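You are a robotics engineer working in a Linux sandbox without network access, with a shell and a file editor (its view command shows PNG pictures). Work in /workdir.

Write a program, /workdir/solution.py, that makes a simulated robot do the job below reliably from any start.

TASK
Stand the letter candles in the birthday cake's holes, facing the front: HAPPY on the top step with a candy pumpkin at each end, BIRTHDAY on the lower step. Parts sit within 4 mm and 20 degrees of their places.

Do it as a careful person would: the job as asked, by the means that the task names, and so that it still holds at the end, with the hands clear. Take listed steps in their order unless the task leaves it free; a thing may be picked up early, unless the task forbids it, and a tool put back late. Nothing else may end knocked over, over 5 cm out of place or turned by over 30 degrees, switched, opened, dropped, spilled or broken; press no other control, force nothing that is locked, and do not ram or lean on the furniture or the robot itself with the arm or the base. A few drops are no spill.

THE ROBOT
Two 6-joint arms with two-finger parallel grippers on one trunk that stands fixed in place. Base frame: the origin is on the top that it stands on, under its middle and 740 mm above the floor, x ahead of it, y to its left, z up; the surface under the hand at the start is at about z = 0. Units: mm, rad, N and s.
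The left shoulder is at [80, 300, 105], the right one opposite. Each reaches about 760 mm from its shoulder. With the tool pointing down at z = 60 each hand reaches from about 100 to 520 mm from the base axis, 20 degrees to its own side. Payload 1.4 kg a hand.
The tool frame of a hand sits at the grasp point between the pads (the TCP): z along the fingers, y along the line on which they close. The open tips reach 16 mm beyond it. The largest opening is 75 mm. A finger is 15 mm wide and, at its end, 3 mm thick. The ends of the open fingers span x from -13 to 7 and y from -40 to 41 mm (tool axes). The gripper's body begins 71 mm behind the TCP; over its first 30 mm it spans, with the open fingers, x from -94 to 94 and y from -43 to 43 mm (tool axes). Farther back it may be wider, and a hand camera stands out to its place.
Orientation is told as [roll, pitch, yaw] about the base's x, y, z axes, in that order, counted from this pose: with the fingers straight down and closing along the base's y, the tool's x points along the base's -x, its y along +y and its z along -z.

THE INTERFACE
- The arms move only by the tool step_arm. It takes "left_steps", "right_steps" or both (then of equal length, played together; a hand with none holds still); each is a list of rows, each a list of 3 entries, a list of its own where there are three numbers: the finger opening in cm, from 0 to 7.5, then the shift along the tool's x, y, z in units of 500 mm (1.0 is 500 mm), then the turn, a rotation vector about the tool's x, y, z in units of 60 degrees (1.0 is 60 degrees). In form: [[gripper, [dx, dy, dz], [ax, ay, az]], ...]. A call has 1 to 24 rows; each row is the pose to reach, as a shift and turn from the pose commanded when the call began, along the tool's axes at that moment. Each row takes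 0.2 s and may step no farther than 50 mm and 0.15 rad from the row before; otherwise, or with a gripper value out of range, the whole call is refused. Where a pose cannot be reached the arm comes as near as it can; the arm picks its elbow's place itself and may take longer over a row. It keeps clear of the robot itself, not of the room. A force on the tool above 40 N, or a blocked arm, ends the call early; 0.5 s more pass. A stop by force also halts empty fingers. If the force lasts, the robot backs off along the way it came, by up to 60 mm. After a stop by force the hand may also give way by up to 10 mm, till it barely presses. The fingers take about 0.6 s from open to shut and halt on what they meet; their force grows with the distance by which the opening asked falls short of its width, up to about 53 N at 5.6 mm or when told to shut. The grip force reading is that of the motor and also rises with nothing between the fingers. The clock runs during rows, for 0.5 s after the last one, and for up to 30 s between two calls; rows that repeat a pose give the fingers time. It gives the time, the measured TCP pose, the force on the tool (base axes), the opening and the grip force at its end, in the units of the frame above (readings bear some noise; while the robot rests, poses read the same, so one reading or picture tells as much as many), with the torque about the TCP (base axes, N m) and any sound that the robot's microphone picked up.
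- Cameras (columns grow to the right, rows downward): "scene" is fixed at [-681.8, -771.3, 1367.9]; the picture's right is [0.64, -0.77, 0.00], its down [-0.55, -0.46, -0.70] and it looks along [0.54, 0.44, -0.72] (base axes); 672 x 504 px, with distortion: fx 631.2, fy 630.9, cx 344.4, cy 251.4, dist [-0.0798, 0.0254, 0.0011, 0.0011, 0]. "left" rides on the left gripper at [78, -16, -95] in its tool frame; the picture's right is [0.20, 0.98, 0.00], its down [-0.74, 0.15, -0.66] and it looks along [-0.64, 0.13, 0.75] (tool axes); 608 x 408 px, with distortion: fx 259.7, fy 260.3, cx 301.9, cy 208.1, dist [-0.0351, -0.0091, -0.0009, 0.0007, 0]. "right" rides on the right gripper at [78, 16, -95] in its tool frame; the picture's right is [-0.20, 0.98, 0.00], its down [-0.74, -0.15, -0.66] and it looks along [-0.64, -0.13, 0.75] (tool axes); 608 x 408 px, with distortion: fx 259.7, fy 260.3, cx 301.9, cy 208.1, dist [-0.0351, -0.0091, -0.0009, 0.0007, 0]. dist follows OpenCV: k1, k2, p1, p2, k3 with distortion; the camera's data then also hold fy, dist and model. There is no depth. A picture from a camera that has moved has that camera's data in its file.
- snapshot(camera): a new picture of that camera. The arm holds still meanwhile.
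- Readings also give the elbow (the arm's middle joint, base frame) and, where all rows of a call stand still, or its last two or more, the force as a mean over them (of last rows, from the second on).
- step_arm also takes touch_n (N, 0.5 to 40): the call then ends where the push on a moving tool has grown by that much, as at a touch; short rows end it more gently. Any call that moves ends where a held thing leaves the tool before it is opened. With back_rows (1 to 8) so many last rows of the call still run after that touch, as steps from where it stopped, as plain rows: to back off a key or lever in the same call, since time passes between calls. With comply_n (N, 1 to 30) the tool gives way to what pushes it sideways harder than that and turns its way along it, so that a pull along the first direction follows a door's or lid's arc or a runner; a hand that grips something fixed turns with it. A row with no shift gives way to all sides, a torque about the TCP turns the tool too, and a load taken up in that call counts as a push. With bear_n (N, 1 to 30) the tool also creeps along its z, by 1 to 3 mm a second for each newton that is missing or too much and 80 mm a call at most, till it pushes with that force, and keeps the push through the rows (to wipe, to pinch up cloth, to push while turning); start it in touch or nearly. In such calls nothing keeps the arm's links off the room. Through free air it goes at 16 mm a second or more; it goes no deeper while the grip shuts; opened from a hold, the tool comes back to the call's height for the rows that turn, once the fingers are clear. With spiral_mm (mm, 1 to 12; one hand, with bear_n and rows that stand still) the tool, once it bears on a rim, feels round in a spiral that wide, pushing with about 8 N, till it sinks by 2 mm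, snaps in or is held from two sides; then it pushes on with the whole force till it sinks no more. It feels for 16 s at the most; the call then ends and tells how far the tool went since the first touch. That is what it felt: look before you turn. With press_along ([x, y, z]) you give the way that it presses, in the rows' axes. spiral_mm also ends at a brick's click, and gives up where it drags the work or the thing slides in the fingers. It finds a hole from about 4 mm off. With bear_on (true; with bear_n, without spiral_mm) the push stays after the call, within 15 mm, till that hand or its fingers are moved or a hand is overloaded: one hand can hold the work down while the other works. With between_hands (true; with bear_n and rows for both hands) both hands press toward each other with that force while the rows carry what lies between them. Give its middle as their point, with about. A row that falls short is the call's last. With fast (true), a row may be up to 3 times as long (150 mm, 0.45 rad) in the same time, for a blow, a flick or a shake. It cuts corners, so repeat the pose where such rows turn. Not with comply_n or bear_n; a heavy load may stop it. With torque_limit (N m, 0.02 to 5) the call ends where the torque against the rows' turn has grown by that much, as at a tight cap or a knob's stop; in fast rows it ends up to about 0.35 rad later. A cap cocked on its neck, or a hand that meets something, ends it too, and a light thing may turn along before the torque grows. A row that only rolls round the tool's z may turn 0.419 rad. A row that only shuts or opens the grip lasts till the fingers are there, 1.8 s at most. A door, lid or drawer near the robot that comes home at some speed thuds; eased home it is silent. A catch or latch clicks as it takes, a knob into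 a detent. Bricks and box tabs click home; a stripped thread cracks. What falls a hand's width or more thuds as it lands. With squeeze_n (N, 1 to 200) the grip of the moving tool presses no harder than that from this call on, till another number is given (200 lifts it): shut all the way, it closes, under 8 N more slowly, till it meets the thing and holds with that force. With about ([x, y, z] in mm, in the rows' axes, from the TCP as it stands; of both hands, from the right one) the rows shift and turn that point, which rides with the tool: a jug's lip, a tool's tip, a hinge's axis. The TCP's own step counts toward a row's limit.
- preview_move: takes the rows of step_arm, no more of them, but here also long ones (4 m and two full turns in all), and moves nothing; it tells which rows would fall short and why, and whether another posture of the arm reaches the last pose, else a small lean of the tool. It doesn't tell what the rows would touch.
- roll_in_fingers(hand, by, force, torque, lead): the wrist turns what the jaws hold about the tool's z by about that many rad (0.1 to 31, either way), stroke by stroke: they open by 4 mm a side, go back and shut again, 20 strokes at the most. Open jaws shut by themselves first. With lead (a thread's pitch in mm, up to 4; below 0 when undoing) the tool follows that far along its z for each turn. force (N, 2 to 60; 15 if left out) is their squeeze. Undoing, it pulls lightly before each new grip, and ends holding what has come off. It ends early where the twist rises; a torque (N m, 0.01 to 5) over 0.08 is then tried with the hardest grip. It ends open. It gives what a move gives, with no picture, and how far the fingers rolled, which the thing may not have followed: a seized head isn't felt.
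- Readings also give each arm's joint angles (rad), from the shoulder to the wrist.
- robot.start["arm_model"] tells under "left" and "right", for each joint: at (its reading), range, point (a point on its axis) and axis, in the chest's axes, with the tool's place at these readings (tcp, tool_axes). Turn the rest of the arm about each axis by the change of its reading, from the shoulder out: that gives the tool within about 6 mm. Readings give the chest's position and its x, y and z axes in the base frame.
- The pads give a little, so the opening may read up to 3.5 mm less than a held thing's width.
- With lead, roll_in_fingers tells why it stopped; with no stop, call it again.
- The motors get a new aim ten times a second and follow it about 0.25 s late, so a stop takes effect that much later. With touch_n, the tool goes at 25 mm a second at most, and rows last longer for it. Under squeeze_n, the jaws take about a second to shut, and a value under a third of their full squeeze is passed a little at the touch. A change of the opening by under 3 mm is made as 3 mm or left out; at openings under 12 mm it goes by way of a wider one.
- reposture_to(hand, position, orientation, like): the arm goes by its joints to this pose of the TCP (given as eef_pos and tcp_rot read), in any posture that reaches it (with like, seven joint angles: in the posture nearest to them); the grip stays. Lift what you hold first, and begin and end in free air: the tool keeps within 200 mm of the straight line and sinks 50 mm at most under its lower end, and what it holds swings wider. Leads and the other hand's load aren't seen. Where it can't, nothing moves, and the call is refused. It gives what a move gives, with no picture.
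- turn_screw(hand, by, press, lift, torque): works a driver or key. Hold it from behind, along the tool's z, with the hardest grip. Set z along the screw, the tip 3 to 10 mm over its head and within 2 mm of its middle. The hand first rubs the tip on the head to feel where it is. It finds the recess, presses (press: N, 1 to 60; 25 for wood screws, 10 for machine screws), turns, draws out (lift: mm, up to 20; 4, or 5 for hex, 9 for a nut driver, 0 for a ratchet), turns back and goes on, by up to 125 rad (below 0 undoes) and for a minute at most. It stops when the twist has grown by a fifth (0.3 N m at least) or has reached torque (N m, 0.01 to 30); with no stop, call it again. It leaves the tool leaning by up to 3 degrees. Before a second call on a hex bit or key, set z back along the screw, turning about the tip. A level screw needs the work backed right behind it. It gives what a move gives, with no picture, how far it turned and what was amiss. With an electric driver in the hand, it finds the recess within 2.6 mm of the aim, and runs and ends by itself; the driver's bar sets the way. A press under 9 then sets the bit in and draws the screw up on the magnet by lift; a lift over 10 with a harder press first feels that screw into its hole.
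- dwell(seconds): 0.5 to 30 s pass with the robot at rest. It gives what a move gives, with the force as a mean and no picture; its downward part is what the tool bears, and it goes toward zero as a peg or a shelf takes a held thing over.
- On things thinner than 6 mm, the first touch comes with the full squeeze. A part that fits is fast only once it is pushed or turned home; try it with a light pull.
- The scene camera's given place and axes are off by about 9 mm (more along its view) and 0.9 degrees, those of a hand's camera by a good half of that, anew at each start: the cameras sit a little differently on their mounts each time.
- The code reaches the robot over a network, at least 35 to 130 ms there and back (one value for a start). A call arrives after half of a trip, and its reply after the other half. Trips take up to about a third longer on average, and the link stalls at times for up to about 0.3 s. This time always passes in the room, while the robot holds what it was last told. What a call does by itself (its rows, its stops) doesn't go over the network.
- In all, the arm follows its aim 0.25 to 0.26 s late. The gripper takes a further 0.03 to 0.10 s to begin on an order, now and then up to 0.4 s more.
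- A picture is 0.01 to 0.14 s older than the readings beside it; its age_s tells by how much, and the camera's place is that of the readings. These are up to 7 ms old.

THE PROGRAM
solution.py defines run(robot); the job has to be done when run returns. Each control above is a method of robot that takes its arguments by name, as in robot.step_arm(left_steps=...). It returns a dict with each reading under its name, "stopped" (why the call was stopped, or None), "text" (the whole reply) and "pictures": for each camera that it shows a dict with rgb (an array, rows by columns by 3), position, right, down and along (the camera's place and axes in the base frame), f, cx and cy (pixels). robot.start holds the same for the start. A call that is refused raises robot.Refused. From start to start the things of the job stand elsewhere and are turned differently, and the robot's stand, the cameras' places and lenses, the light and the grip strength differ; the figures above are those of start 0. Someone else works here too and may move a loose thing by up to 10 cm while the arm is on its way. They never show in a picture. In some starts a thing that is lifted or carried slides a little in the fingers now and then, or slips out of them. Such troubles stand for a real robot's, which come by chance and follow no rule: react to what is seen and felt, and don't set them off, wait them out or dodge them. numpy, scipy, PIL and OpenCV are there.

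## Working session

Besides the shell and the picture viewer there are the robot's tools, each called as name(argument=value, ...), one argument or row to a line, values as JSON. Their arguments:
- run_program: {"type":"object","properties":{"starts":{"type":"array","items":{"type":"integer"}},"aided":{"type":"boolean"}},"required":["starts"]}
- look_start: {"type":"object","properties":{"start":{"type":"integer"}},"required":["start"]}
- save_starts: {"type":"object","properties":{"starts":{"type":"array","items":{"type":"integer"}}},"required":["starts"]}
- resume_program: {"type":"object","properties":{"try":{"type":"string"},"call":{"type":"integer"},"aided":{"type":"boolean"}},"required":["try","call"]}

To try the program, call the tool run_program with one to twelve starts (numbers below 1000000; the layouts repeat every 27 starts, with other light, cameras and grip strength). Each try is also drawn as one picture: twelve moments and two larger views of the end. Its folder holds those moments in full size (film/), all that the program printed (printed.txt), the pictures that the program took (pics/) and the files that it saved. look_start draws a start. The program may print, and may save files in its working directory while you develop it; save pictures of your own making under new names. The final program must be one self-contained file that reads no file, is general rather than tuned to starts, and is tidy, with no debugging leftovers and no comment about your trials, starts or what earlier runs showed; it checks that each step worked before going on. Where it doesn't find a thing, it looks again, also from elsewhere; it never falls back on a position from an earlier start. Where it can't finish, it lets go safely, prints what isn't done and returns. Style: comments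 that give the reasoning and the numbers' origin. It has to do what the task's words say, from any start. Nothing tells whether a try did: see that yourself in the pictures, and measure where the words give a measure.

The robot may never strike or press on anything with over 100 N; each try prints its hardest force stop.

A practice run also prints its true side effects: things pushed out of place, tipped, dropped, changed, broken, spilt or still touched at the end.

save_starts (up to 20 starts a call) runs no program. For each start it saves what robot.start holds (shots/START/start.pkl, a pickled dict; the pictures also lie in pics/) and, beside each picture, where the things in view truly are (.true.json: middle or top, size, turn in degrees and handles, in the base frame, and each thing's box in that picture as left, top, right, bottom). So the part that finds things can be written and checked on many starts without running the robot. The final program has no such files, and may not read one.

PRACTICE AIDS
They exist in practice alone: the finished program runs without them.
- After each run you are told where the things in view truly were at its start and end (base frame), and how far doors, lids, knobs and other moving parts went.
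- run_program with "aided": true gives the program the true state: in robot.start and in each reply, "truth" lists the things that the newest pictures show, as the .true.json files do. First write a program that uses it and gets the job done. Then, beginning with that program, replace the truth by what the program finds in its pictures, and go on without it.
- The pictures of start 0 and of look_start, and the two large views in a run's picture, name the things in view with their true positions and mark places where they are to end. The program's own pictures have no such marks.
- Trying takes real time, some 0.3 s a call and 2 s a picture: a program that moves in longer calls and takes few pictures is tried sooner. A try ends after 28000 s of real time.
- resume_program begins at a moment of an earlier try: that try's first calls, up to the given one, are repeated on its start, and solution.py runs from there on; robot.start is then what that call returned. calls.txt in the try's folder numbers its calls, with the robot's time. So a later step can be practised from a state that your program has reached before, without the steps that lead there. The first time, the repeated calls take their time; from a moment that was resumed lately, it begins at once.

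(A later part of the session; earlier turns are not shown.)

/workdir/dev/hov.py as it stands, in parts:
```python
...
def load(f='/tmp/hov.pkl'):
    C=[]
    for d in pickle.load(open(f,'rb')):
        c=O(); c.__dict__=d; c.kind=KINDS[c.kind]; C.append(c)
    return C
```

```bash
cd /workdir; cat src/40_models.py src/70_world.py src/75_things.py
```

```text
# --------------------------------------------------------------------------------------
# The shapes of the things, measured in close pictures. Each stands at z = 0 with its
# x along its rows of holes (the way the words read) and its y toward its back.
# --------------------------------------------------------------------------------------

UP = np.array([0.0, 0.0, 1.0])


def select(group, keep):
    return tuple(column[keep] for column in group[:3]) + group[3:]


def facing(eye, P, outward):
    """The cosine between each outward direction and the way to eye."""
    return np.sum((eye - P) * outward, axis=1) / np.linalg.norm(eye - P, axis=1)


def plate_outline(eye, rim, foot):
    """The outline of a plate: its top edge on the far sides, its foot on the near ones."""
    P, along, outward = rim
    P = P.copy()
    P[facing(eye, P, outward) > 0, 2] = foot
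    return P, along, outward


def rings(holes, radius):
    outward = np.tile(circle(8), (len(holes), 1))
    return np.repeat(holes, 8, axis=0) + radius * outward, np.cross(UP, outward), outward


class Cake:
    name = "cake"
    turn = 2 * math.pi  # the turn after which it looks the same
    height = 153.0  # with candles on it
    seat = 4.0  # its holes are 18 mm deep, so a part's foot rests that far above the icing
    holes = np.array([(34 * (i - 3), 42, 104) for i in range(7)]
                     + [(34 * (i - 3.5), -44, 58) for i in range(8)], float)
    tiers = Shape([slab(130, 5, 79, 12, (58, 104)), slab(147.5, -90, 90, 12, (6, 58))], 1000)
    shape = Shape(tiers.solids + [box((-160, 160), (-105, 105), (0, 6.5))], 15)
    stripes = [border(130, 5, 79, 12, 84.3, 8), border(147.5, -90, 90, 12, 38, 8)]  # their upper edges
    board = border(159.8, -104.7, 104.7, 4, 6.7, 10)
    # For the search: colour, height, (half length, front, back) of an area, and its weight
    areas = [("gold", 6, (160, -105, 105), 3), ("gold", 6, (140, -85, 85), -3), ("gold", 6, (185, -130, 130), -1),
             ("stripe", 24, (156, -99, 99), 3), ("stripe", 24, (138, -81, 81), -3),
             ("stripe", 72, (139, -4, 88), 3), ("stripe", 72, (121, 14, 70), -3),
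             ("cream", 104, (130, 5, 79), 0.4), ("cream", 58, (147, -90, 0), 0.4)]

    @classmethod
    def edges(cls, eye, free):
        groups = []
        for P, along, outward in cls.stripes:
            least = np.clip(np.linalg.norm(eye - P, axis=1) / 600, 0.15, 0.3)  # flatter, a stripe is too thin
            groups.append(select((P, along, np.tile(UP, (len(P), 1)), "stripe"), facing(eye, P, outward) > least))
        board = plate_outline(eye, cls.board, 1.3)
        groups.append(select(board + ("gold",), ~cls.tiers.crossed(eye, board[0], 3)))
        ring = rings(cls.holes[free], 5.4)
        groups.append(select(ring + ("ring",), ~cls.tiers.crossed(eye, ring[0] + 4 * UP, 3)))
        return groups


class Block:
    name = "block"
    turn = math.pi
    height, seat = 73.0, 0.0
    holes = np.array([(x, y, 28) for y in (-40, 40) for x in (-84, -28, 28, 84)], float)
    shape = Shape([slab(120, -75, 75, 8, (0, 28))], 15)
    rim = border(120, -74.8, 74.8, 8.3, 28, 7)
    areas = [("wood", 14, (124, -79, 79), 2.5), ("wood", 14, (155, -110, 110), -1.5)]

    @classmethod
    def edges(cls, eye, free):
        return [plate_outline(eye, cls.rim, 0) + ("timber",),
                rings(cls.holes[free], 2.75) + ("shade",)]


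def bowl(top, bottom, straight, widest):
    a = np.linspace(0, math.pi, 7)
    arc = np.c_[straight + (widest - straight) * np.sin(a), (top + bottom + (top - bottom) * np.cos(a)) / 2]
    return [(-8.8, top), *arc, (-8.8, bottom)]


def stroke(a, b):
    """A stroke of a letter: 4.4 mm wide with round ends, 9 mm thick, cut off by the foot."""
    a, b = np.array(a, float), np.array(b, float)
    along = (b - a) / np.linalg.norm(b - a)
    rim = 2.2 * circle(8)[:, :2] @ np.array([along, (-along[1], along[0])])
    return [(x, y, max(z, 4)) for x, z in np.r_[a + rim, b + rim] for y in (-4.5, 4.5)]


SPIKE = 22.0  # its length under each part
MOUTH = 2.4  # how far from a hole's middle its tip still goes in without touching
TIP = np.array([0.0, 0.0, -SPIKE])
POINT = Shape([np.r_[turned([(1.5, 0), (1.5, 4 - SPIKE)], 8), turned([(0.4, -SPIKE)], 8)]], 1.5)
FOOT = Shape([box((-11, 11), (-4.5, 4.5), (0, 4))], 1.5)
CARRIED = Shape([np.r_[box((-12, 12), (-8, 8), (0, 40)), [TIP]]], 1000)  # about the room that any part takes


class Letter:
    thickness = 9.0
    middle = np.array([0.0, 0.0, 21.0])  # where the pads take it
    pale = [POINT, FOOT]
    bulk = Shape([box((-11, 11), (-4.5, 4.5), (0, 40)), box((-9, 9), (-0.5, 0.5), (40, 45))], 12)  # with wicks

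    def __init__(self, name, colour, symmetric, *lines):
        self.name, self.symmetric = name, symmetric
        self.pieces = [(Shape([stroke(a, b) for line in lines for a, b in zip(line, line[1:])], 1.7), colour)]


class Pumpkin:
    name, symmetric = "pumpkin", True
    thickness = 26.0
    middle = np.array([0.0, 0.0, 11.5])
    pale = [POINT]
    bulk = Shape([turned([(8, 0), (13.5, 6), (13.5, 15), (3, 27)], 8)], 30)
    body = turned([(r, 10.6 + side * z) for side in (1, -1)
                   for r, z in ((13, 1.8), (12.3, 5), (10.7, 7.6), (8.2, 9.4), (4, 10.6))], 20)
    pieces = [(Shape([body], 2), "orange"), (Shape([turned([(2.5, 21), (1.8, 27)], 8)], 1.5), "green")]


STEM = [(-8.8, 4), (-8.8, 37.8)]
KINDS = {kind.name: kind for kind in (
    Letter("H", "red", True, STEM, [(8.8, 4), (8.8, 37.8)], [(-8.8, 22.3), (8.8, 22.3)]),
    Letter("A", "blue", True, [(-8.8, 4), (0, 37.8), (8.8, 4)], [(-5, 18), (5, 18)]),
    Letter("P", "green", False, STEM, bowl(37.8, 21, 1, 8.8)),
    Letter("Y", "purple", True, [(0, 4), (0, 22)], [(-8.8, 37.8), (0, 22), (8.8, 37.8)]),
    Letter("B", "pink", False, STEM, bowl(37.8, 23, 0, 6.8), bowl(23, 7, 1.5, 8.8)),
    Letter("I", "teal", True, [(0, 7), (0, 37.8)], [(-5, 7), (5, 7)], [(-5, 37.8), (5, 37.8)]),
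    Letter("R", "yellow", False, STEM, bowl(37.8, 22, 1, 8.4), [(-0.5, 22), (8.8, 4)]),
    Letter("T", "brown", True, [(0, 4), (0, 37.8)], [(-8.8, 37.8), (8.8, 37.8)]),
    Letter("D", "orange", False, STEM, bowl(37.8, 7, -2, 8.8)),
    Pumpkin)}

# What belongs in each of the cake's holes, and the order that the card behind it shows:
# HAPPY, the pumpkins, BIRTHDAY.
WANTED = ["pumpkin", *"HAPPY", "pumpkin", *"BIRTHDAY"]
ORDER = [1, 2, 3, 4, 5, 0, 6, *range(7, 15)]


@functools.cache
def gripper(opening):
    """The fingers and their carriage in the tool frame. A finger is a pyramid with an upright
    face toward the camera and a back that slants away at 43 degrees."""
    tip = [(6, 0, 16.3), (6, 2.9, 16.1), (-4.5, 0, 16.4), (-4.5, 1.5, 16.1)]
    kink = [(6, 0, -10.7), (6, 7.7, -10.7), (-30, 0, -10.7), (-30, 3, -10.7)]
    root = [(x, y, z) for x in (6, -63) for y in (0, 24) for z in (-48, -71) if (x, y, z) != (-63, 24, -48)]
    fingers = [[(x, side * (opening / 2 + y), z) for x, y, z in corners]
               for side in (1, -1) for corners in (tip + kink, kink + root)]
    return Shape(fingers + [box((-94, 6), (-43, 43), (-101, -62))], 1000)


@functools.cache
def hand(opening, side):
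    """The same with the camera (a 28 mm cube on a stalk) and the wrist's motors."""
    camera = box((59, 97), (-16 * side - 16, -16 * side + 16), (-114, -76))
    stalk = np.r_[camera[::2], box((0, 0), (-10, 10), (-160, -130))]
    return Shape(gripper(opening).solids + [camera, stalk, box((-84, 0), (-40, 40), (-200, -101))], 40)


@functools.cache
def limb(length):
    """A link of an arm along z, with the motors at its ends."""
    return Shape([turned([(30, -45), (52, -20), (52, length + 20), (30, length + 45)], 8)], 40)


def finger_edges(opening):
    """Points on the fingers' outlines in the tool frame: (points, along, outward, feature)."""
    lines = [((6, 2.93, 16.09), (6, 7.68, -10.69), (0, 1, 0), 8),
             ((6, 7.68, -10.69), (6, 23.02, -47.42), (0, 1, 0), 10),
             ((-4.49, 0, 16.39), (-18.45, 0.24, 1.81), (0, -1, 0), 8),
             ((-18.45, 0.24, 1.81), (-48.25, 2.35, -31.1), (0, -1, 0), 8),
             ((6, 0.4, 16.09), (6, 1.9, 16.09), (0, 0, 1), 3),
             ((4.5, 0.1, 16.13), (-3.5, 0.1, 16.36), (0, 0, 1), 4)]
    rows = []
    for a, b, outward, count in lines:
        a, run = np.add(a, (0, opening / 2, 0)), np.subtract(b, a)
        for side in (1, -1):
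            rows += [np.array([a + t * run, run, outward]) * (1, side, 1) for t in np.linspace(0.1, 0.9, count)]
    return (*np.array(rows).transpose(1, 0, 2), "shade")


# --------------------------------------------------------------------------------------
# What is where. The arms' readings are off by degrees, so the offsets of their joints and
# cameras are worked out together with the places of the things, from all sightings so far.
# --------------------------------------------------------------------------------------

def spread_of(*sigmas):
    return np.diag(np.square(sigmas))


class Thing:
    """The cake or a block. Each time it is found moved, it gets a new place."""

    def __init__(self, model):
        self.model = model
        self.place = None  # x, y, yaw
        self.inspected = False  # whether the parts on it have been looked for

    @property
    def pose(self):
        return upright(*self.place)

    def seat(self, hole, yaw=0.0):
        """The pose, in this thing's frame, of a part that stands in a hole."""
        return pose(rot([0, 0, yaw]), self.model.holes[hole] + self.model.seat * UP)


class Part:
    """A candle or a pumpkin. local is its pose in the frame of what it stands on or, while it is
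    held, of the tool."""

    def __init__(self, kind, on, local):
        self.kind, self.on, self.local = kind, on, local

    @property
    def pose(self):
        return self.on.pose @ self.local

    @property
    def hole(self):
        """The hole that it stands in, if any."""
        off = np.linalg.norm(self.on.model.holes + self.on.model.seat * UP - self.local[:3, 3], axis=1)
        return int(off.argmin()) if off.min() < 5 else None


class World:
    # How far the joints and the cameras' mounts are off at most starts, by the task's figures
    ERRORS = np.r_[[2.2 * DEG] * 6, [4.5] * 3, [0.35 * DEG] * 3, [1.0 * DEG] * 3]

    def __init__(self, arms):
        self.arms = arms
        arms[0].other, arms[1].other = arms[::-1]
        self.places, self.sightings = [], []
        self.cake, self.blocks, self.parts = Thing(Cake), [], []
        self.failed = []  # the tool poses that were aimed at when something went wrong
        self.slips = collections.Counter()  # for each (thing, kind) that was taken and lost
        self.spread = np.diag(np.tile(self.ERRORS, len(arms)) ** 2)

    @property
    def things(self):
        return [thing for thing in [self.cake] + self.blocks if thing.place is not None]

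    @property
    def missing(self):
        """The names of the parts that have not been found."""
        return list(collections.Counter(WANTED) - collections.Counter(part.kind.name for part in self.parts))

    def is_free(self, thing, spot, without=None):
        return all(np.linalg.norm(spot - part.local[:3, 3]) > 20
                   for part in self.parts if part.on is thing and part is not without)

    def free_holes(self, thing, without=None):
        return [i for i, hole in enumerate(thing.model.holes) if self.is_free(thing, hole, without)]

    def predict(self, arm, angles, place):
        """A thing's pose in an arm's camera (of the tool, without place), how it depends on
        the unknowns, and the covariance that play in the joints and the fit add to it."""
        count = len(self.ERRORS)
        J = np.zeros((6, count * len(self.arms) + 3 * len(self.places)))
        own = J[:, count * self.arms.index(arm):]
        tool, points, axes = arm.kin.chain(angles + arm.offsets(angles))
        where = tool if place is None else upright(*place)
        T = inv(tool @ arm.mount) @ where
        own[:, 6:12] = -adjoint(inv(T))
        if place is not None:
            own[:, :6] = -adjoint(inv(where)) @ np.c_[np.cross(points, axes), axes].T
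            own[:, 12:15] = own[:, 1:4] * arm.loads(angles)
            column = count * len(self.arms) + 3 * [p is place for p in self.places].index(True)
            J[:2, column:column + 2], J[5, column + 2] = where[:2, :2].T, 1
        play = own[:, :12] * np.r_[[0.12 * DEG] * 6, [0.4] * 3, [0.08 * DEG] * 3]
        return T, J, play @ play.T

    def record(self, view, place, fit):
        """Adds a sighting and solves for all the unknowns again (Gauss-Newton)."""
        self.sightings.append((view.arm, view.angles, place, fit))
        count = len(self.ERRORS)
        for _ in range(5):
            now = np.concatenate([arm.errors for arm in self.arms] + [np.zeros(3)] * len(self.places))
            sigma = np.concatenate([self.ERRORS] * len(self.arms) + [(100, 100, 1)] * len(self.places))
            A, b = np.diag(sigma ** -2.0), -now / sigma ** 2
            for arm, angles, where, seen in self.sightings:
                T, J, play = self.predict(arm, angles, where)
                soften = np.linalg.inv(np.eye(6) + seen.info @ play)
                A += J.T @ soften @ seen.info @ J
                b += J.T @ soften @ (seen.pull - seen.info @ six(inv(seen.T) @ T))
            self.spread = np.linalg.inv(A)
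            step = self.spread @ b
            for i, arm in enumerate(self.arms):
                arm.errors += step[count * i:count * (i + 1)]
            for where, change in zip(self.places, step[count * len(self.arms):].reshape(-1, 3)):
                where += change
            if np.abs(step / sigma).max() < 0.05:
                break

    def new_place(self, T, sigma=100.0):
        self.places.append(np.array([T[0, 3], T[1, 3], yaw_of(T)]))
        self.spread = np.pad(self.spread, (0, 3))
        self.spread[-3:, -3:] = spread_of(sigma, sigma, sigma / 100)
        return self.places[-1]

    def expect(self, view, place):
        T, J, play = self.predict(view.arm, view.angles, place)
        return T, J @ self.spread @ J.T + play


# --------------------------------------------------------------------------------------
# Finding the fingers, the cake and the blocks in a view
# --------------------------------------------------------------------------------------

CELL = 7.0  # mm, of the top views that are searched
FIELD = np.stack(np.meshgrid(np.arange(-60, 680, CELL), np.arange(-680, 680, CELL), indexing="ij"), -1)
SURPRISE = 30.0  # a chi-square of six degrees of freedom passes this once in 25,000 times
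CAMERA = np.zeros(3)


def covers(world, view, but=None):
    """All that may hide something in a view, as (pose in the camera, shape)."""
    tool = inv(view.arm.mount)
    out = [(tool, gripper(view.opening))]
    out += [(view.pose_of(thing), thing.model.shape) for thing in world.things if thing is not but]
    out += [(view.pose_of(part.on) @ part.local, part.kind.bulk)
            for part in world.parts if part.on and but not in (part, part.on)]
    held = view.arm.held
    if held not in (None, but):
        out += [(tool @ held.local, shape) for shape in [held.kind.bulk, POINT]]
    back = inv(view.camera)
    if but is not None and but is view.arm.other.held:
        return out
    return out + [(back @ T, shape) for T, shape in view.other_arm]


def find_fingers(world, view):
    """The fingers are always in the picture, and tell how the camera sits on its mount."""
    fit = Fit(view, *world.expect(view, None), lambda T: [finger_edges(view.arm.width)])
    if fit.share > 0.7:
        world.record(view, None, fit)


def fit_thing(world, view, thing, guess, spread):
    others = covers(world, view, thing)
    own = [(part.local, part.kind.bulk) for part in world.parts if part.on is thing]
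    free = world.free_holes(thing)
    if thing is not world.cake and not thing.inspected:  # any of its holes may hold a letter
        own, free = [(pose(p=hole), Letter.bulk) for hole in thing.model.holes], []

    def edges(T):
        groups = thing.model.edges(inv(T)[:3, 3], free)
        P = apply(T, np.concatenate([group[0] for group in groups]))
        shown = ~hidden(CAMERA, P, others + [(T @ local, shape) for local, shape in own], 1.5)
        ends = np.cumsum([len(group[0]) for group in groups])
        return [select(group, keep) for group, keep in zip(groups, np.split(shown, ends))]

    return Fit(view, guess, spread, edges)


@functools.cache
def area_kernels(model):
    """For each yaw in steps of 10 degrees, the weights of the model's areas on the search grid."""
    grid = CELL * (np.moveaxis(np.indices((67, 67)), 0, -1) - 33)
    kernels = {}
    for yaw in np.arange(0, model.turn - 0.01, 10 * DEG):
        u, v = np.moveaxis(grid @ rot([0, 0, yaw])[:2, :2], -1, 0)
        layers = kernels[yaw] = {}
        for colour, z, (half, front, back), weight in model.areas:
            inside = np.minimum(half - np.abs(u), np.minimum(v - front, back - v))
            layers[colour, z] = layers.get((colour, z), 0) + weight * np.clip(inside / CELL + 0.5, 0, 1)
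    return kernels


def likely_poses(view, model, allowed):
    """Where the model's coloured areas match the picture as seen from above, best first."""
    kernels, back, top_views = area_kernels(model), inv(view.camera), {}
    for colour, z in kernels[0]:
        P = apply(back, np.dstack([FIELD, np.full(FIELD.shape[:2], z)]))
        top_views[colour, z] = sample(view.features[colour], view.px(P)) * view.shows(P)
    score = allowed * np.array([sum(cv2.filter2D(top_views[key], -1, kernel, borderType=cv2.BORDER_CONSTANT)
                                    for key, kernel in layers.items()) for layers in kernels.values()])
    # Less than 25 cells' worth of a match is hardly a corner of the thing.
    peaks = np.argwhere((score == ndimage.maximum_filter(score, 5, mode="wrap")) & (score > max(25, score.max() / 2)))
    peaks = sorted(peaks, key=lambda peak: -score[tuple(peak)])[:4]
    return [back @ upright(*FIELD[i, j], list(kernels)[k]) for k, i, j in peaks]


def search(world, view, thing, allowed):
    """The best fit of a thing anywhere on the allowed cells, if it leaves no doubt."""
    def refit(guess, size):
        fit = fit_thing(world, view, thing, guess, size ** 2 * spread_of(1, 1, 1, 0.003, 0.003, 0.007))
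        if fit.share > 0.4:  # its first rounds may have been led astray, so once more from there
            fit = fit_thing(world, view, thing, fit.T, 25 * spread_of(1, 1, 1, 0.005, 0.005, 0.007))
        return fit

    fits = [refit(guess, 14) for guess in likely_poses(view, thing.model, allowed)]
    if not fits:
        return None
    best = max(fits, key=lambda fit: fit.merit)
    # A fit that is one hole off along the rows meets most edges, too.
    pitch = thing.model.holes[1] - thing.model.holes[0]
    best = max([best] + [refit(best.T @ pose(p=k * pitch), 5) for k in (-1, 1)], key=lambda fit: fit.merit)
    lean = math.acos(min(1, (view.camera @ best.T)[2, 2]))
    return best if beyond_doubt(best) and lean < 12 * DEG else None


def beyond_doubt(fit):
    """Right fits meet four fifths of their edges or more, and from nearby are good to a millimetre."""
    return fit.met > 50 and fit.share > 0.76 and np.diag(fit.spread)[:3].max() < 1.5 ** 2


def agrees(world, view, thing, fit, slack=0):
    """Whether a fit shows a thing at its place, give or take the covariance slack."""
    T, spread = world.expect(view, thing.place)
    off = six(inv(T) @ fit.T)
    return off @ np.linalg.solve(spread + fit.spread + slack, off) < SURPRISE


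def within(place, radius):
    return np.linalg.norm(FIELD - place[:2], axis=-1) < radius


LOOSE = spread_of(2, 2, 1, 0.003, 0.003, 0.02)  # a thing may have been nudged, and the arm has some play
MOVED = spread_of(100, 100, 2, 0.01, 0.01, 1)  # wherever it is put, it stands level on the table


def track(world, view, thing, insist=False):
    """Finds a known thing in a view, also after it was moved. Unless told to insist, it does
    not search for a thing of which little should show."""
    T, spread = world.expect(view, thing.place)
    fit = fit_thing(world, view, thing, T, spread + LOOSE)
    if fit.seen < 50 and not insist:
        return False
    near = fit.met >= (14 if insist else 35) and agrees(world, view, thing, fit, LOOSE)
    if not near or fit.share < 0.7 or np.diag(spread)[:3].max() > 8 ** 2:
        rival = search(world, view, thing, within(thing.place, 170))  # moved by 100 mm, and the arm's error
        if rival and abs(wrap(yaw_of(inv(T) @ rival.T))) > thing.model.turn / 2:
            rival = fit_thing(world, view, thing, rival.T @ upright(0, 0, math.pi), spread + LOOSE)
        if rival and agrees(world, view, thing, rival, MOVED):
            fit = rival
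        elif not (insist and near and fit.share > 0.55 and np.diag(spread)[:3].max() < 4 ** 2):
            return False  # else it is known well enough to put the missing edges down to glare
    if not agrees(world, view, thing, fit):
        if not beyond_doubt(fit):
            return False
        thing.place = world.new_place(view.camera @ fit.T)
    view.found[thing] = fit
    world.record(view, thing.place, fit)
    return True


def discover(world, view):
    """Searches a view for the cake and for blocks that are not known yet."""
    for thing in [world.cake] * (world.cake.place is None) + [Thing(Block)]:
        allowed = np.ones(FIELD.shape[:2], bool)
        for known in world.things:
            allowed &= ~within(known.place, 170)
        fit = search(world, view, thing, allowed)
        if fit:
            thing.place = world.new_place(view.camera @ fit.T)
            view.found[thing] = fit
            world.record(view, thing.place, fit)
            if thing is not world.cake:
                world.blocks.append(thing)
```

```bash
cd /workdir; cat src/80_plan.py; cat dev/cf.py dev/mf.py dev/rp.py dev/sub.py dev/boot.py
```

```text
# --------------------------------------------------------------------------------------
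# Planning: what is in the way, paths, and which grips take a part to its hole
# --------------------------------------------------------------------------------------

HOVER = SPIKE + 13  # the lift at which a spike, or the fingers' ends, are well clear
MARGIN = 18.0  # on long moves the tool cuts corners and trails its command by half of that
TILTS = np.array([0, 8, 14, 20, 26, 32, 38]) * DEG
# The robot's camera pole and the arms' pedestals
POSTS = Shape([turned([(52, 0), (52, 50)], 8), turned([(35, 0), (35, 500)], 8)]
              + [turned([(55, 0), (55, 140)], 8) + (60, y, 0) for y in (300, -300)], 25)


class Room:
    """Everything that an arm must not touch, but for one part. limbs are those of the other arm.
    The robot stops by itself up to 16 mm from its posts and 43 mm from the other arm, so these
    get a wider berth, or a share of it."""

    def __init__(self, world, without=None, limbs=(), share=1.0):
        self.failed = world.failed
        standing = [(thing.pose, thing.model.shape, 0) for thing in world.things]
        # The instruction card stands behind the things and leans back by 30 degrees.
        self.rear = max([apply(T, shape.points)[:, 0].max() for T, shape, _ in standing], default=300)
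        standing += [(np.eye(4), POSTS, 16 * share)] + [(T, shape, 34 * share) for T, shape in limbs]
        self.large = [(inv(T), shape, berth) for T, shape, berth in standing]
        standing += [(part.pose, part.kind.bulk, 0) for part in world.parts if part is not without and part.on]
        self.points = np.concatenate([apply(T, shape.points) for T, shape, _ in standing])
        self.berths = np.concatenate([np.full(len(shape.points), berth) for _, shape, berth in standing])

    def clearance(self, T, shape):
        own = apply(T, shape.points)
        gaps = [own[:, 2].min(), (self.rear - own[:, 0] + own[:, 2] * math.tan(30 * DEG)).min() + 20]
        gaps += [thing.distance(apply(back, own)).min() - berth for back, thing, berth in self.large]
        near = np.maximum(own.min(axis=0) - self.points, self.points - own.max(axis=0)).max(axis=1) < 30 + self.berths
        if near.any():
            gaps.append((shape.distance(apply(inv(T), self.points[near])) - self.berths[near]).min())
        return min(gaps)

    def clearance_of(self, arm, q):
        """From the forearm on; the upper arm stays over its own pedestal."""
        return min(self.clearance(T, shape) for T, shape in arm.body(q)[1:])


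def lowest(arm, q):
    return min(apply(T, shape.points)[:, 2].min() for T, shape in arm.body(q)[2:])


def way_up(arm, q, height):
    """Postures about 5 mm apart, from q until the hand and its load are MARGIN over a height.
    The tool rises straight while the wrist allows it. Then the shoulder lifts it, or the elbow
    where that would draw the wrist too near the turret."""
    way = [q]
    while len(way) < 70 and lowest(arm, q) < height + MARGIN:
        tool = arm.kin.tool(q)
        if arm.spare(raised(tool, 5)) > min(0.03, arm.spare(tool) - 0.003):
            q = arm.kin.angles(raised(tool, 5))
        else:
            q = q - 0.015 * np.eye(6)[1 if arm.kin.radius(q) > 80 else 2]
        way.append(q)
    return np.array(way)


def stages(arm, tool, height):
    """Tool poses on the way up from one to over a height, closer together at the low end."""
    way = way_up(arm, arm.kin.angles(tool), height)
    return [arm.kin.tool(way[k]) for k in np.unique(np.minimum([1, 2, 4, 7, 11, 16, 22, 30, 70], len(way) - 1))]


def path_to(room, arm, goal):
    """Up, across and down again, or None. The way across lies over the height of the decorated
    cake everywhere, since things may be moved meanwhile."""
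    start = arm.true_angles()
    up, down = way_up(arm, start, Cake.height), way_up(arm, goal, Cake.height)

    def free(path, end):
        needed = min(MARGIN, room.clearance_of(arm, end)) - MARGIN / 2
        return all(room.clearance_of(arm, q) > needed for q in path)

    if not (free(up[::3], start) and free(down[::3], goal)):
        return None
    tighter = min(up[-1], down[-1], key=lambda q: room.clearance_of(arm, q))
    arch = np.outer(np.sin(np.linspace(0, math.pi, 121)), (0, 0.6, 0.5, 0, 0, 0))
    for rise in (0, 0.1, 0.2, 0.35):
        for across in (np.linspace(up[-1], down[-1], 121), arm.kin.between(up[-1], down[-1], 121)):  # a swing, or straight
            across = across - rise * arch
            if all(lowest(arm, q) > Cake.height + MARGIN / 2 and arm.kin.radius(q) > 40 for q in across[::4]) \
                    and free(across[::4], tighter):
                return np.r_[up, across, down[::-1]]
    return None


def grip(kind, turn, tilt):
    """The tool's pose in a standing part's frame: the fingers close on its two faces (turn 0 or
    pi), and lean along them with the camera going down. The pads' middle is 10 mm past the TCP."""
    return pose(rot([0, 0, turn]) @ DOWN @ rot([0, -tilt, 0]), kind.middle) @ pose(p=(0, 0, -10))


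def open_for(kind):
    return round(kind.thickness + 15)


def grip_cost(room, arm, kind, tool):
    """How awkward it is to take or leave a part with this tool pose; infinite if it can't be done."""
    spare = min(arm.spare(T) for T in (tool, raised(tool, HOVER)))
    if spare < 0.02:
        return math.inf
    gap = min(room.clearance(tool, hand(round(opening), arm.side)) for opening in (kind.thickness, open_for(kind)))
    if gap < 2:
        return math.inf
    failures = sum(max(0, 20 - apart(tool, other)) for other in room.failed)
    return 60 * max(0, 0.12 - spare) + 1.2 * max(0, 8 - gap) + failures


def next_move(world, part, hole):
    """The best route of a part to a hole of the cake (with None, to any free hole): its cost and
    its first move (arm, grip, thing, the part's pose on that thing). Where no single grip serves
    at both ends, the part is stood in a free hole on the way, at any yaw, and taken anew: twice
    at the most."""
    room, kind, known = Room(world, part), part.kind, {}
    yaws = np.arange(-5, 7) * 30 * DEG

    def costs(T, grips):
        for arm, grasp, _ in grips:
            tool = T @ grasp
            key = arm, (tool.round(2) + 0).tobytes()
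            if key not in known:
                known[key] = grip_cost(room, arm, kind, tool)
            yield known[key]

    def table(stops, grips):
        return np.array([list(costs(thing.pose @ seat, grips)) for thing, seat in stops])

    def best(stops, onward):
        total = table(stops, firsts) + [price for _, _, price in firsts] + onward[:, None]
        stop, first = np.unravel_index(total.argmin(), total.shape)
        return total[stop, first], (*firsts[first][:2], *stops[stop])

    # At about 20 degrees the hand's camera sees the spike, and the fingers stand clear of neighbours.
    grips = [(arm, grip(kind, turn, tilt), 10 + 8 * abs(tilt - 20 * DEG))
             for arm in world.arms for turn in (yaws if kind is Pumpkin else (0, math.pi)) for tilt in TILTS]
    firsts = [(arm, inv(part.local), 10.0) for arm in world.arms if arm.held is part] \
        or [(arm, grasp, price + cost) for (arm, grasp, price), cost in zip(grips, costs(part.pose, grips))
            if cost < math.inf]
    if not firsts:
        return math.inf, None
    stops = [(thing, thing.seat(index, yaw))
             for thing in world.things for index in world.free_holes(thing, part) for yaw in yaws
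             # In another of its own holes it would seem to be set out of its order.
             if thing is not world.cake or index == hole or WANTED[index] != kind.name]
    extra = np.array([0 if thing is world.cake else 3 for thing, _ in stops])  # blocks have narrower holes
    if hole is None:
        return best(stops, extra)
    # A pumpkin is round, so it may arrive at any yaw. A letter stands askew only to save moves.
    turns, skews = (yaws, np.abs(yaws)) if kind is Pumpkin else (np.array([0, 6, -6, 12, -12]) * DEG,
                                                                 np.array([0, 6, 6, 30, 30]))
    goals = [(world.cake, world.cake.seat(hole, yaw)) for yaw in turns]
    direct = best(goals, skews)
    if direct[0] < 21:  # two moves never cost less
        return direct
    at_stop, prices = table(stops, grips), np.array([price for _, _, price in grips])
    onward = extra + (at_stop + prices + (table(goals, grips) + skews[:, None]).min(axis=0)).min(axis=1)
    onward = np.minimum(onward, extra + (at_stop + prices + (at_stop + onward[:, None]).min(axis=0)).min(axis=1))
    return min(direct, best(stops, onward), key=lambda route: route[0])


def in_place(world, part, hole):
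    return (part.on is world.cake and part.kind.name == WANTED[hole] and part.hole == hole
            and (part.kind is Pumpkin or abs(yaw_of(part.local)) < 16 * DEG))


def filled(world, hole):
    return any(in_place(world, part, hole) for part in world.parts)


def choose_move(world, hole):
    """The next move toward filling a hole, as (part, arm, grip, thing, pose), or None."""
    name = WANTED[hole]
    spare = [arm.held for arm in world.arms if arm.held] or [
        part for part in world.parts
        if part.kind.name == name and not any(in_place(world, part, other) for other in ORDER)
        and world.slips[part.on, part.kind] < 2]  # one that stays behind twice is stuck, and drags its block about
    later = [other for other in ORDER if WANTED[other] == name and other != hole and not filled(world, other)]
    routes = []
    for part in spare:
        cost, move = next_move(world, part, hole)
        if len(spare) == 2 and later and cost < math.inf:
            # Its twin must get to the other hole later, when the cake has few holes left to stop at.
            future, twin = copy.copy(world), spare[1 - spare.index(part)]
            future.parts = [Part(KINDS[WANTED[other]], world.cake, world.cake.seat(other))
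                            for other in ORDER[:ORDER.index(later[0])]]
            cost += min(next_move(future, twin, later[0])[0], 150)
        DBG("route", hole, part, cost)
        routes.append((cost, part, move))
    cost, part, move = min(routes, key=lambda route: route[0], default=(math.inf, None, None))
    DBG("move", hole, part, cost, move)
    return (part, *move) if cost < math.inf else None


def posture(arm, bearing, radius, z, lean, roll):
    """From the TCP's bearing (degrees, outward), radius and height, and the tool's lean and roll."""
    turret = rot([0, 0, arm.side * bearing * DEG])
    return arm.kin.angles(pose(turret @ rot([0, -lean * DEG, 0]) @ rot([0, 0, arm.side * roll * DEG]) @ DOWN,
                               np.r_[arm.kin.base, z] + radius * turret[:, 0]))


@functools.cache
def postures_to_look(arm):
    """A spread of postures with room at every joint, and the base's pose in the camera at each."""
    postures = [posture(arm, *stand) for stand in itertools.product(
        range(-100, 76, 10), range(130, 620, 50), (130, 190, 250), range(5, 66, 15), range(-120, 121, 30))]
    postures = [q for q in postures if arm.kin.spare(q) > 0.12 and q[1] > -35 * DEG]
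    return np.array(postures), np.array([inv(arm.kin.tool(q) @ arm.given_mount) for q in postures])


def lookouts(room, arm, points, face, tried, screens):
    """Postures, as (worth, posture, the camera's place), that show the points large and nearly
    along +-face past the screens, well away from the places that were tried. Best first."""
    postures, backs = postures_to_look(arm)
    P = np.einsum("nij,kj->nki", backs[:, :3, :3], points) + backs[:, None, :3, 3]
    x, y = P[..., 0] / P[..., 2], P[..., 1] / P[..., 2]
    # Well inside the picture, and off the wedge that the shut fingers fill below its middle
    shown = (P[..., 2] > 0) & (np.abs(x) < 0.9) & (np.abs(y) < 0.58) & (y < 1.2 * np.abs(x) - 0.18)
    far = np.linalg.norm(P, axis=2)
    along = np.abs(np.einsum("nij,j,nki->nk", backs[:, :3, :3], face, P)) / far
    worth = shown * (0.4 + along) / np.maximum(far, 190)
    eyes = -np.einsum("nij,ni->nj", backs[:, :3, :3], backs[:, :3, 3])
    for eye in tried:
        worth *= np.clip(np.linalg.norm(eyes - eye, axis=1, keepdims=True) / 120, 0, 1)
    options = []
    for k in np.argsort(-worth.mean(axis=1))[:1500]:
        options.sort(key=lambda option: -option[0])
        while options and options[0][0] >= worth[k].mean():
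            yield options.pop(0)
        seen = np.mean(worth[k] * ~hidden(eyes[k], points, screens)) * np.mean(shown[k])
        if seen > 0 and room.clearance_of(arm, postures[k]) > MARGIN + 7:
            options.append((seen, postures[k], eyes[k]))
    yield from options
from boot import *
# confirm statistics: edge share and area overlap, right / mirrored / absent
out=[]
for run in sys.argv[1:]:
    L=loadrun(run); N=pickle.load(open(f'/workdir/runs/{run}/notes.pkl','rb'))
    casts={h:np.median([Picture(r['pictures'][h]).cast for n,k,r in L if isinstance(r,dict) and h in r['pictures']][:5],axis=0) for h in('left','right')}
    for n in N:
        if n['what']!='confirm': continue
        (h,p),=L[n['call']][2]['pictures'].items()
        v=View.__new__(View); Picture.__init__(v,p); v.cast=casts[h]; kind=KINDS[n['kind']]
        others=[(inv(n['mount']),gripper(n['opening']))]; row=[]
        for D in (np.eye(4),upright(0,0,math.pi),upright(0,22,0)):
            sp=spread_of(1,1,1.5,1.5*DEG,1.5*DEG,1e-4 if kind is Pumpkin else 8*DEG)
            f=Fit(v,n['T']@D,sp,lambda g:part_edges(v,g,kind.pieces,others))
            row+=[f.met,f.seen,resemblance(v,kind,f.T,2)[0]]
        out.append((run[-2:],n['call'],n['kind'],n['opening'],row))
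pickle.dump(out,open('/tmp/cf.pkl','wb'))
for k in KINDS:
    R=np.array([o[4] for o in out if o[2]==k]); 
    if not len(R): continue
    sh=R[:,0::3]/np.maximum(R[:,1::3],1); ov=R[:,2::3]
    print(k[:2],len(R),'share',np.sort(sh[:,0])[:4],'med %.2f'%np.median(sh[:,0]),'ovl',np.sort(ov[:,0])[:4],'med %.2f'%np.median(ov[:,0]),'| mirror: d',np.sort(R[:,0]*2-R[:,1]-R[:,3]*2+R[:,4])[:3],np.sort(ov[:,0]-ov[:,1])[:3],'| absent',np.sort(sh[:,2])[-2:],np.sort(ov[:,2])[-2:])
from boot import *
from pairs import crop
# both mirror fits at noted confirms
ims=[];lab=[]
for a in sys.argv[1:]:
    run,c=a.split(':'); c=int(c); L=loadrun(run); N=pickle.load(open(f'/workdir/runs/{run}/notes.pkl','rb'))
    casts={h:np.median([Picture(r['pictures'][h]).cast for n,k,r in L[:40] if isinstance(r,dict) and h in r['pictures']][:5],axis=0) for h in('left','right')}
    n=[n for n in N if n['what']=='confirm' and n['call']>=c][0]; lk=[m for m in N if m['what']=='look' and m['call']==n['call']][0]
    (h,p),=L[n['call']][2]['pictures'].items()
    v=View.__new__(View); Picture.__init__(v,p); v.cast=casts[h]; kind=KINDS[n['kind']]; others=[(inv(n['mount']),gripper(n['opening']))]
    w=Ob=type('O',(),{})(); w.px=v.px; w.rgb=v.rgb; w.camera=lk['camera']
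    for D in (np.eye(4),upright(0,0,math.pi)):
        f=Fit(v,n['T']@D,spread_of(1,1,1.5,1.5*DEG,1.5*DEG,8*DEG),lambda g:part_edges(v,g,kind.pieces,others))
        im,M=crop(w,apply(f.T,kind.middle),60,4); P=np.concatenate([g[0] for g in part_edges(v,f.T,kind.pieces,others)])
        for u,hit in zip(v.px(apply(f.T,P)),np.resize(f.hits,len(P))): cv2.circle(im,tuple(np.round(M@[*u,1]).astype(int)),1,(0,255,0) if hit else (255,0,0),-1)
        ims.append(im); lab.append(f"{a[-8:]} {f.met}/{f.seen} ov {resemblance(v,kind,f.T,2)[0]:.2f}")
mont(ims,4,'/workdir/view/a.png',1,lab); print(lab)
from boot import *
import boot,traceback
exec(open('/workdir/dev/dbg.py').read(),boot.__dict__)
def replay(run,stop=10**9):
    R=boot.REC=Replay(run,stop)
    try: boot.run(R)
    except Exception as e:
        tb=e.__traceback__; fr={}
        while tb: fr[tb.tb_frame.f_code.co_name]=tb.tb_frame.f_locals; tb=tb.tb_next
        if not isinstance(e,EndOfLog): traceback.print_exc(limit=-2)
        return fr
if __name__=='__main__': replay(sys.argv[1],*map(int,sys.argv[2:]))
def sub(p,*pairs):
    p=p if p.startswith('/') else '/workdir/src/'+p; s=open(p).read()
    for a,b in pairs:
        assert a in s,(p,a)
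        s=s.replace(a,b)
    open(p,'w').write(s)
def between(p,a,b,new):
    p=p if p.startswith('/') else '/workdir/src/'+p; s=open(p).read(); i=s.index(a); j=s.index(b,i) if b else len(s)
    open(p,'w').write(s[:i]+new+s[j:])
import glob,json,pickle,sys,os,time
def DBG(*a): pass
for f in sorted(x[:-3] for x in os.listdir('/workdir/src') if x.endswith('.py')): exec(open(f'/workdir/src/{f}.py').read())
from mont import mont
from truth import layout
np.set_printoptions(precision=2,suppress=True,linewidth=200)
def loadrun(run):
    """list of (name,kwargs,reply) with pictures filled in"""
    d=f'/workdir/runs/{run}'; L=pickle.load(open(d+'/log.pkl','rb'))
    F={c:sorted(glob.glob(f'{d}/pics/*_{c}.png'),key=lambda f:int(os.path.basename(f).split('_')[0])) for c in('left','right','scene')}
    for i,(n,k,r) in enumerate(L):
        if isinstance(r,dict):
            for c,p in r['pictures'].items(): p['file']=F[c].pop(0); p['rgb']=cv2.imread(p['file'])[...,::-1]
    return L
class R0:
    def __init__(s,st): s.start=st
def surveys():
    out={}
    for d in sorted(glob.glob('/workdir/runs/009_*')):
        L=loadrun(os.path.basename(d)); s=int(d.split('start')[1]); pics=[]
        for n,k,r in L:
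            if n=='snapshot': pics.append((k['camera'],r['pictures'][k['camera']],last[k['camera']+'_width']))
            else: last=r
        out[s]=(L[0][2],pics)
    import logs
    for run,s in(('005_start3',3),('006_start15',15)):
        S=logs.snaps(run,['block','cake']); out[s]=(pickle.load(open(f'/workdir/shots/{s}/start.pkl','rb')),[(x['h'],x['pic'],x['r'][x['h']+'_width']) for x in S if x['h']!='scene'])
    return out
def blocks_of(parts):
    out=[]
    for sg in(1,-1):
        P=np.array([p[1:3] for p in parts if p[2]*sg>0 and p[0]!='@']); best=None
        H=np.array([(u,v) for u in(-84,-28,28,84) for v in(-40,40)])
        for yaw in np.arange(-140,-40,0.25):
            Q=H@rot([0,0,yaw*DEG])[:2,:2].T
            for h in Q:
                c=P[0]-h
                d=P[:,None]-(Q+c)[None]; j=np.linalg.norm(d,axis=2).argmin(1); e=d[np.arange(len(P)),j]; c=c+e.mean(0); e=((e-e.mean(0))**2).sum()
                if best is None or e<best[0]: best=(e,c,yaw)
        out.append(upright(*best[1],best[2]*DEG))
    return out
def draw(pic,T,groups,im=None,k=2):
    if im is None: im=cv2.resize(pic.rgb[...,::-1].astype(np.uint8),None,fx=k,fy=k,interpolation=cv2.INTER_CUBIC)
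    for j,g in enumerate(groups):
        P=apply(T,g[0]); P=P[pic.shows(P)]
        for u in pic.px(P): cv2.circle(im,tuple(np.round((u+.5)*k-.5).astype(int)),1,[(255,0,0),(0,255,0),(0,0,255),(255,0,255),(255,255,0)][j%5],-1)
    return im
class EndOfLog(Exception): pass
class Replay:
    """plays a try's replies back, whatever is asked"""
    class Refused(Exception): pass
    def __init__(s,run,stop=10**9): s.L=loadrun(run); s.start=s.L[0][2]; s.log=[0]; s.stop=stop
    def __getattr__(s,n):
        def f(**k):
            i=len(s.log)
            if i>=min(len(s.L),s.stop): raise EndOfLog()
            if s.L[i][0]!=n:
                if n!='snapshot' and s.L[i][0]=='snapshot': return next(r for m,_,r in s.L[i::-1] if m!='snapshot')
                while n=='snapshot' and s.L[i][0]!=n:
                    s.log.append(0); i+=1
                    if i>=len(s.L): raise EndOfLog()
            s.log.append(0); return s.L[i][2]
        return f
def truth_of(r):
    t=r.get('truth'); return (t['things'] if isinstance(t,dict) else t) or []
```

```bash
cd /workdir/dev; ls ../runs | tail -30 | tr '\n' ' '; OMP_NUM_THREADS=1 python mf.py 021_start20:436 021_start5:430
```

```text
014_start6 014_start9 015_start28 015_start30 015_start31 015_start34 015_start37 015_start39 016_start0 017_start0 018_start13 018_start14 018_start16 018_start28 018_start31 018_start39 019_start1 020_start1 021_start11 021_start15 021_start16 021_start17 021_start18 021_start20 021_start21 021_start22 021_start23 021_start24 021_start5 021_start8 ['rt20:436 158/191 ov 0.91', 'rt20:436 108/135 ov 0.98', 'art5:430 147/194 ov 0.92', 'art5:430 167/200 ov 0.98']
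```

View /workdir/view/a.png

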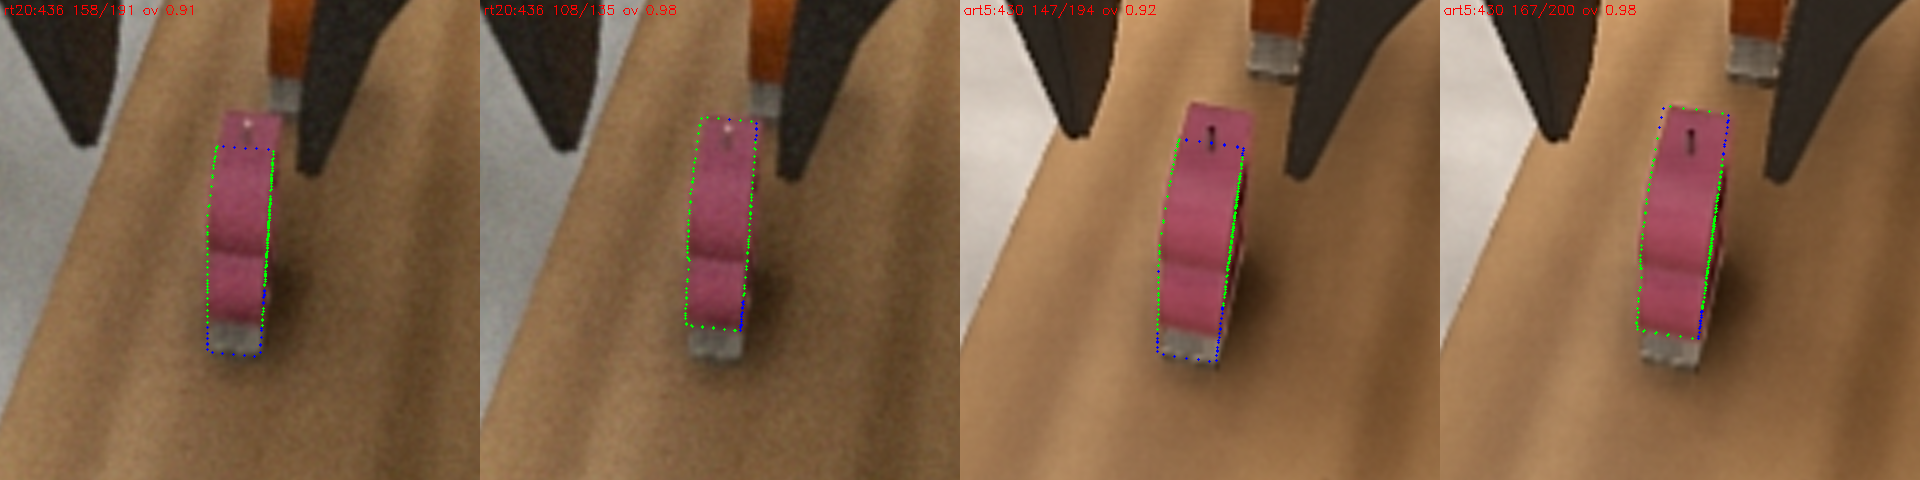

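```bash
cd /workdir/dev; OMP_NUM_THREADS=1 timeout 550 python cf.py $(ls ../runs | grep 021_) | cut -c1-230; cat > /tmp/c2.py <<'E'
import pickle,numpy as np
out=pickle.load(open('/tmp/cf.pkl','rb'))
for k in 'PBRD':
    R=np.array([o[4] for o in out if o[2]==k]); O=[o for o in out if o[2]==k]
    dm=(2*R[:,0]-R[:,1])-(2*R[:,3]-R[:,4]); do=R[:,2]-R[:,5]
    print(k,len(R),'do pct',np.percentile(do,[0,2,5,10,25,50,75,100]).round(3),'dm',np.percentile(dm,[0,2,5,10,25,50,75,100]))
    for o,a,b in zip(O,dm,do):
        if b<-0.005 or a<-15: print('   ',o[:4],a,round(b,3))
E
python /tmp/c2.py
```

```text
H 109 share [0.17 0.4  0.5  0.62] med 0.93 ovl [0.27 0.49 0.52 0.74] med 0.95 | mirror: d [-2. -2. -2.] [-0. -0. -0.] | absent [0.55 0.58] [0.88 0.89]
A 115 share [0.31 0.37 0.48 0.74] med 0.96 ovl [0.3  0.67 0.77 0.84] med 0.97 | mirror: d [-2. -2. -2.] [-0. -0. -0.] | absent [0.84 0.86] [0.95 0.96]
P 111 share [0.   0.73 0.77 0.77] med 0.95 ovl [0.09 0.81 0.85 0.86] med 0.98 | mirror: d [-4. -3. -1.] [0.04 0.05 0.05] | absent [0.73 0.74] [0.91 0.91]
Y 104 share [0.21 0.48 0.59 0.66] med 0.92 ovl [0.59 0.59 0.64 0.66] med 0.91 | mirror: d [-2.  0.  0.] [-0. -0. -0.] | absent [0.79 0.87] [0.93 0.95]
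B 67 share [0.29 0.53 0.7  0.71] med 0.83 ovl [0.46 0.69 0.78 0.85] med 0.97 | mirror: d [-34. -20. -19.] [-0.08 -0.06 -0.01] | absent [0.45 0.49] [0.84 0.92]
I 65 share [0.25 0.43 0.44 0.56] med 0.93 ovl [0.51 0.64 0.75 0.79] med 0.99 | mirror: d [0. 0. 0.] [-0. -0. -0.] | absent [0.56 0.67] [0.88 0.92]
R 55 share [0.04 0.13 0.24 0.56] med 0.80 ovl [0.06 0.18 0.41 0.53] med 0.91 | mirror: d [-10.  -3.  12.] [-0.03 -0.02 -0.02] | absent [0.55 0.55] [0.8  0.82]
T 53 share [0.   0.35 0.37 0.43] med 0.86 ovl [0.45 0.56 0.57 0.61] med 0.85 | mirror: d [-2.  0.  0.] [-0. -0.  0.] | absent [0.54 0.67] [0.58 0.59]
D 56 share [0.08 0.13 0.26 0.33] med 0.89 ovl [0.05 0.05 0.23 0.31] med 0.92 | mirror: d [-7.  8. 11.] [-0.1  -0.02 -0.01] | absent [0.48 0.53] [0.86 0.91]
pu 102 share [0.44 0.51 0.57 0.58] med 0.87 ovl [0.5  0.66 0.69 0.72] med 0.89 | mirror: d [-2.  0.  0.] [-0. -0. -0.] | absent [0.6  0.66] [0.91 0.92]
P 111 do pct [0.045 0.05  0.055 0.059 0.073 0.161 0.227 0.319] dm [ -4.   -0.4  13.   41.   53.5  74.  107.  149. ]
B 67 do pct [-0.078 -0.049 -0.012 -0.005  0.014  0.027  0.038  0.071] dm [-34.   -19.68 -10.8    8.8   34.5   50.    85.   138.  ]
    ('16', 509, 'B', 24) 16.0 -0.005
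    ('20', 437, 'B', 25) 44.0 -0.078
    ('20', 441, 'B', 25) -19.0 -0.007
    ('20', 446, 'B', 25) -20.0 -0.005
    ('23', 589, 'B', 24) 26.0 -0.009
    ('t5', 430, 'B', 24) -34.0 -0.065
    ('t5', 439, 'B', 24) 4.0 -0.014
    ('t5', 504, 'B', 24) 59.0 -0.014
R 55 do pct [-0.025 -0.023 -0.018 -0.012  0.007  0.029  0.038  0.158] dm [-10.   -1.8  14.1  18.2  40.   55.   74.  131. ]
    ('15', 673, 'R', 24) 20.0 -0.013
    ('15', 678, 'R', 24) -10.0 -0.02
    ('18', 785, 'R', 0) 43.0 -0.009
    ('18', 1138, 'R', 0) 55.0 -0.016
    ('20', 698, 'R', 24) -3.0 -0.018
    ('20', 703, 'R', 24) 17.0 -0.025
    ('23', 1156, 'R', 0) 33.0 -0.024
D 56 do pct [-0.105 -0.02  -0.003  0.009  0.042  0.068  0.088  0.14 ] dm [ -7.     8.3   11.75  22.5   49.25  68.    96.25 142.  ]
    ('18', 929, 'D', 24) -7.0 -0.008
    ('21', 1567, 'D', 1) 12.0 -0.105
    ('22', 1016, 'D', 0) 8.0 -0.021
```

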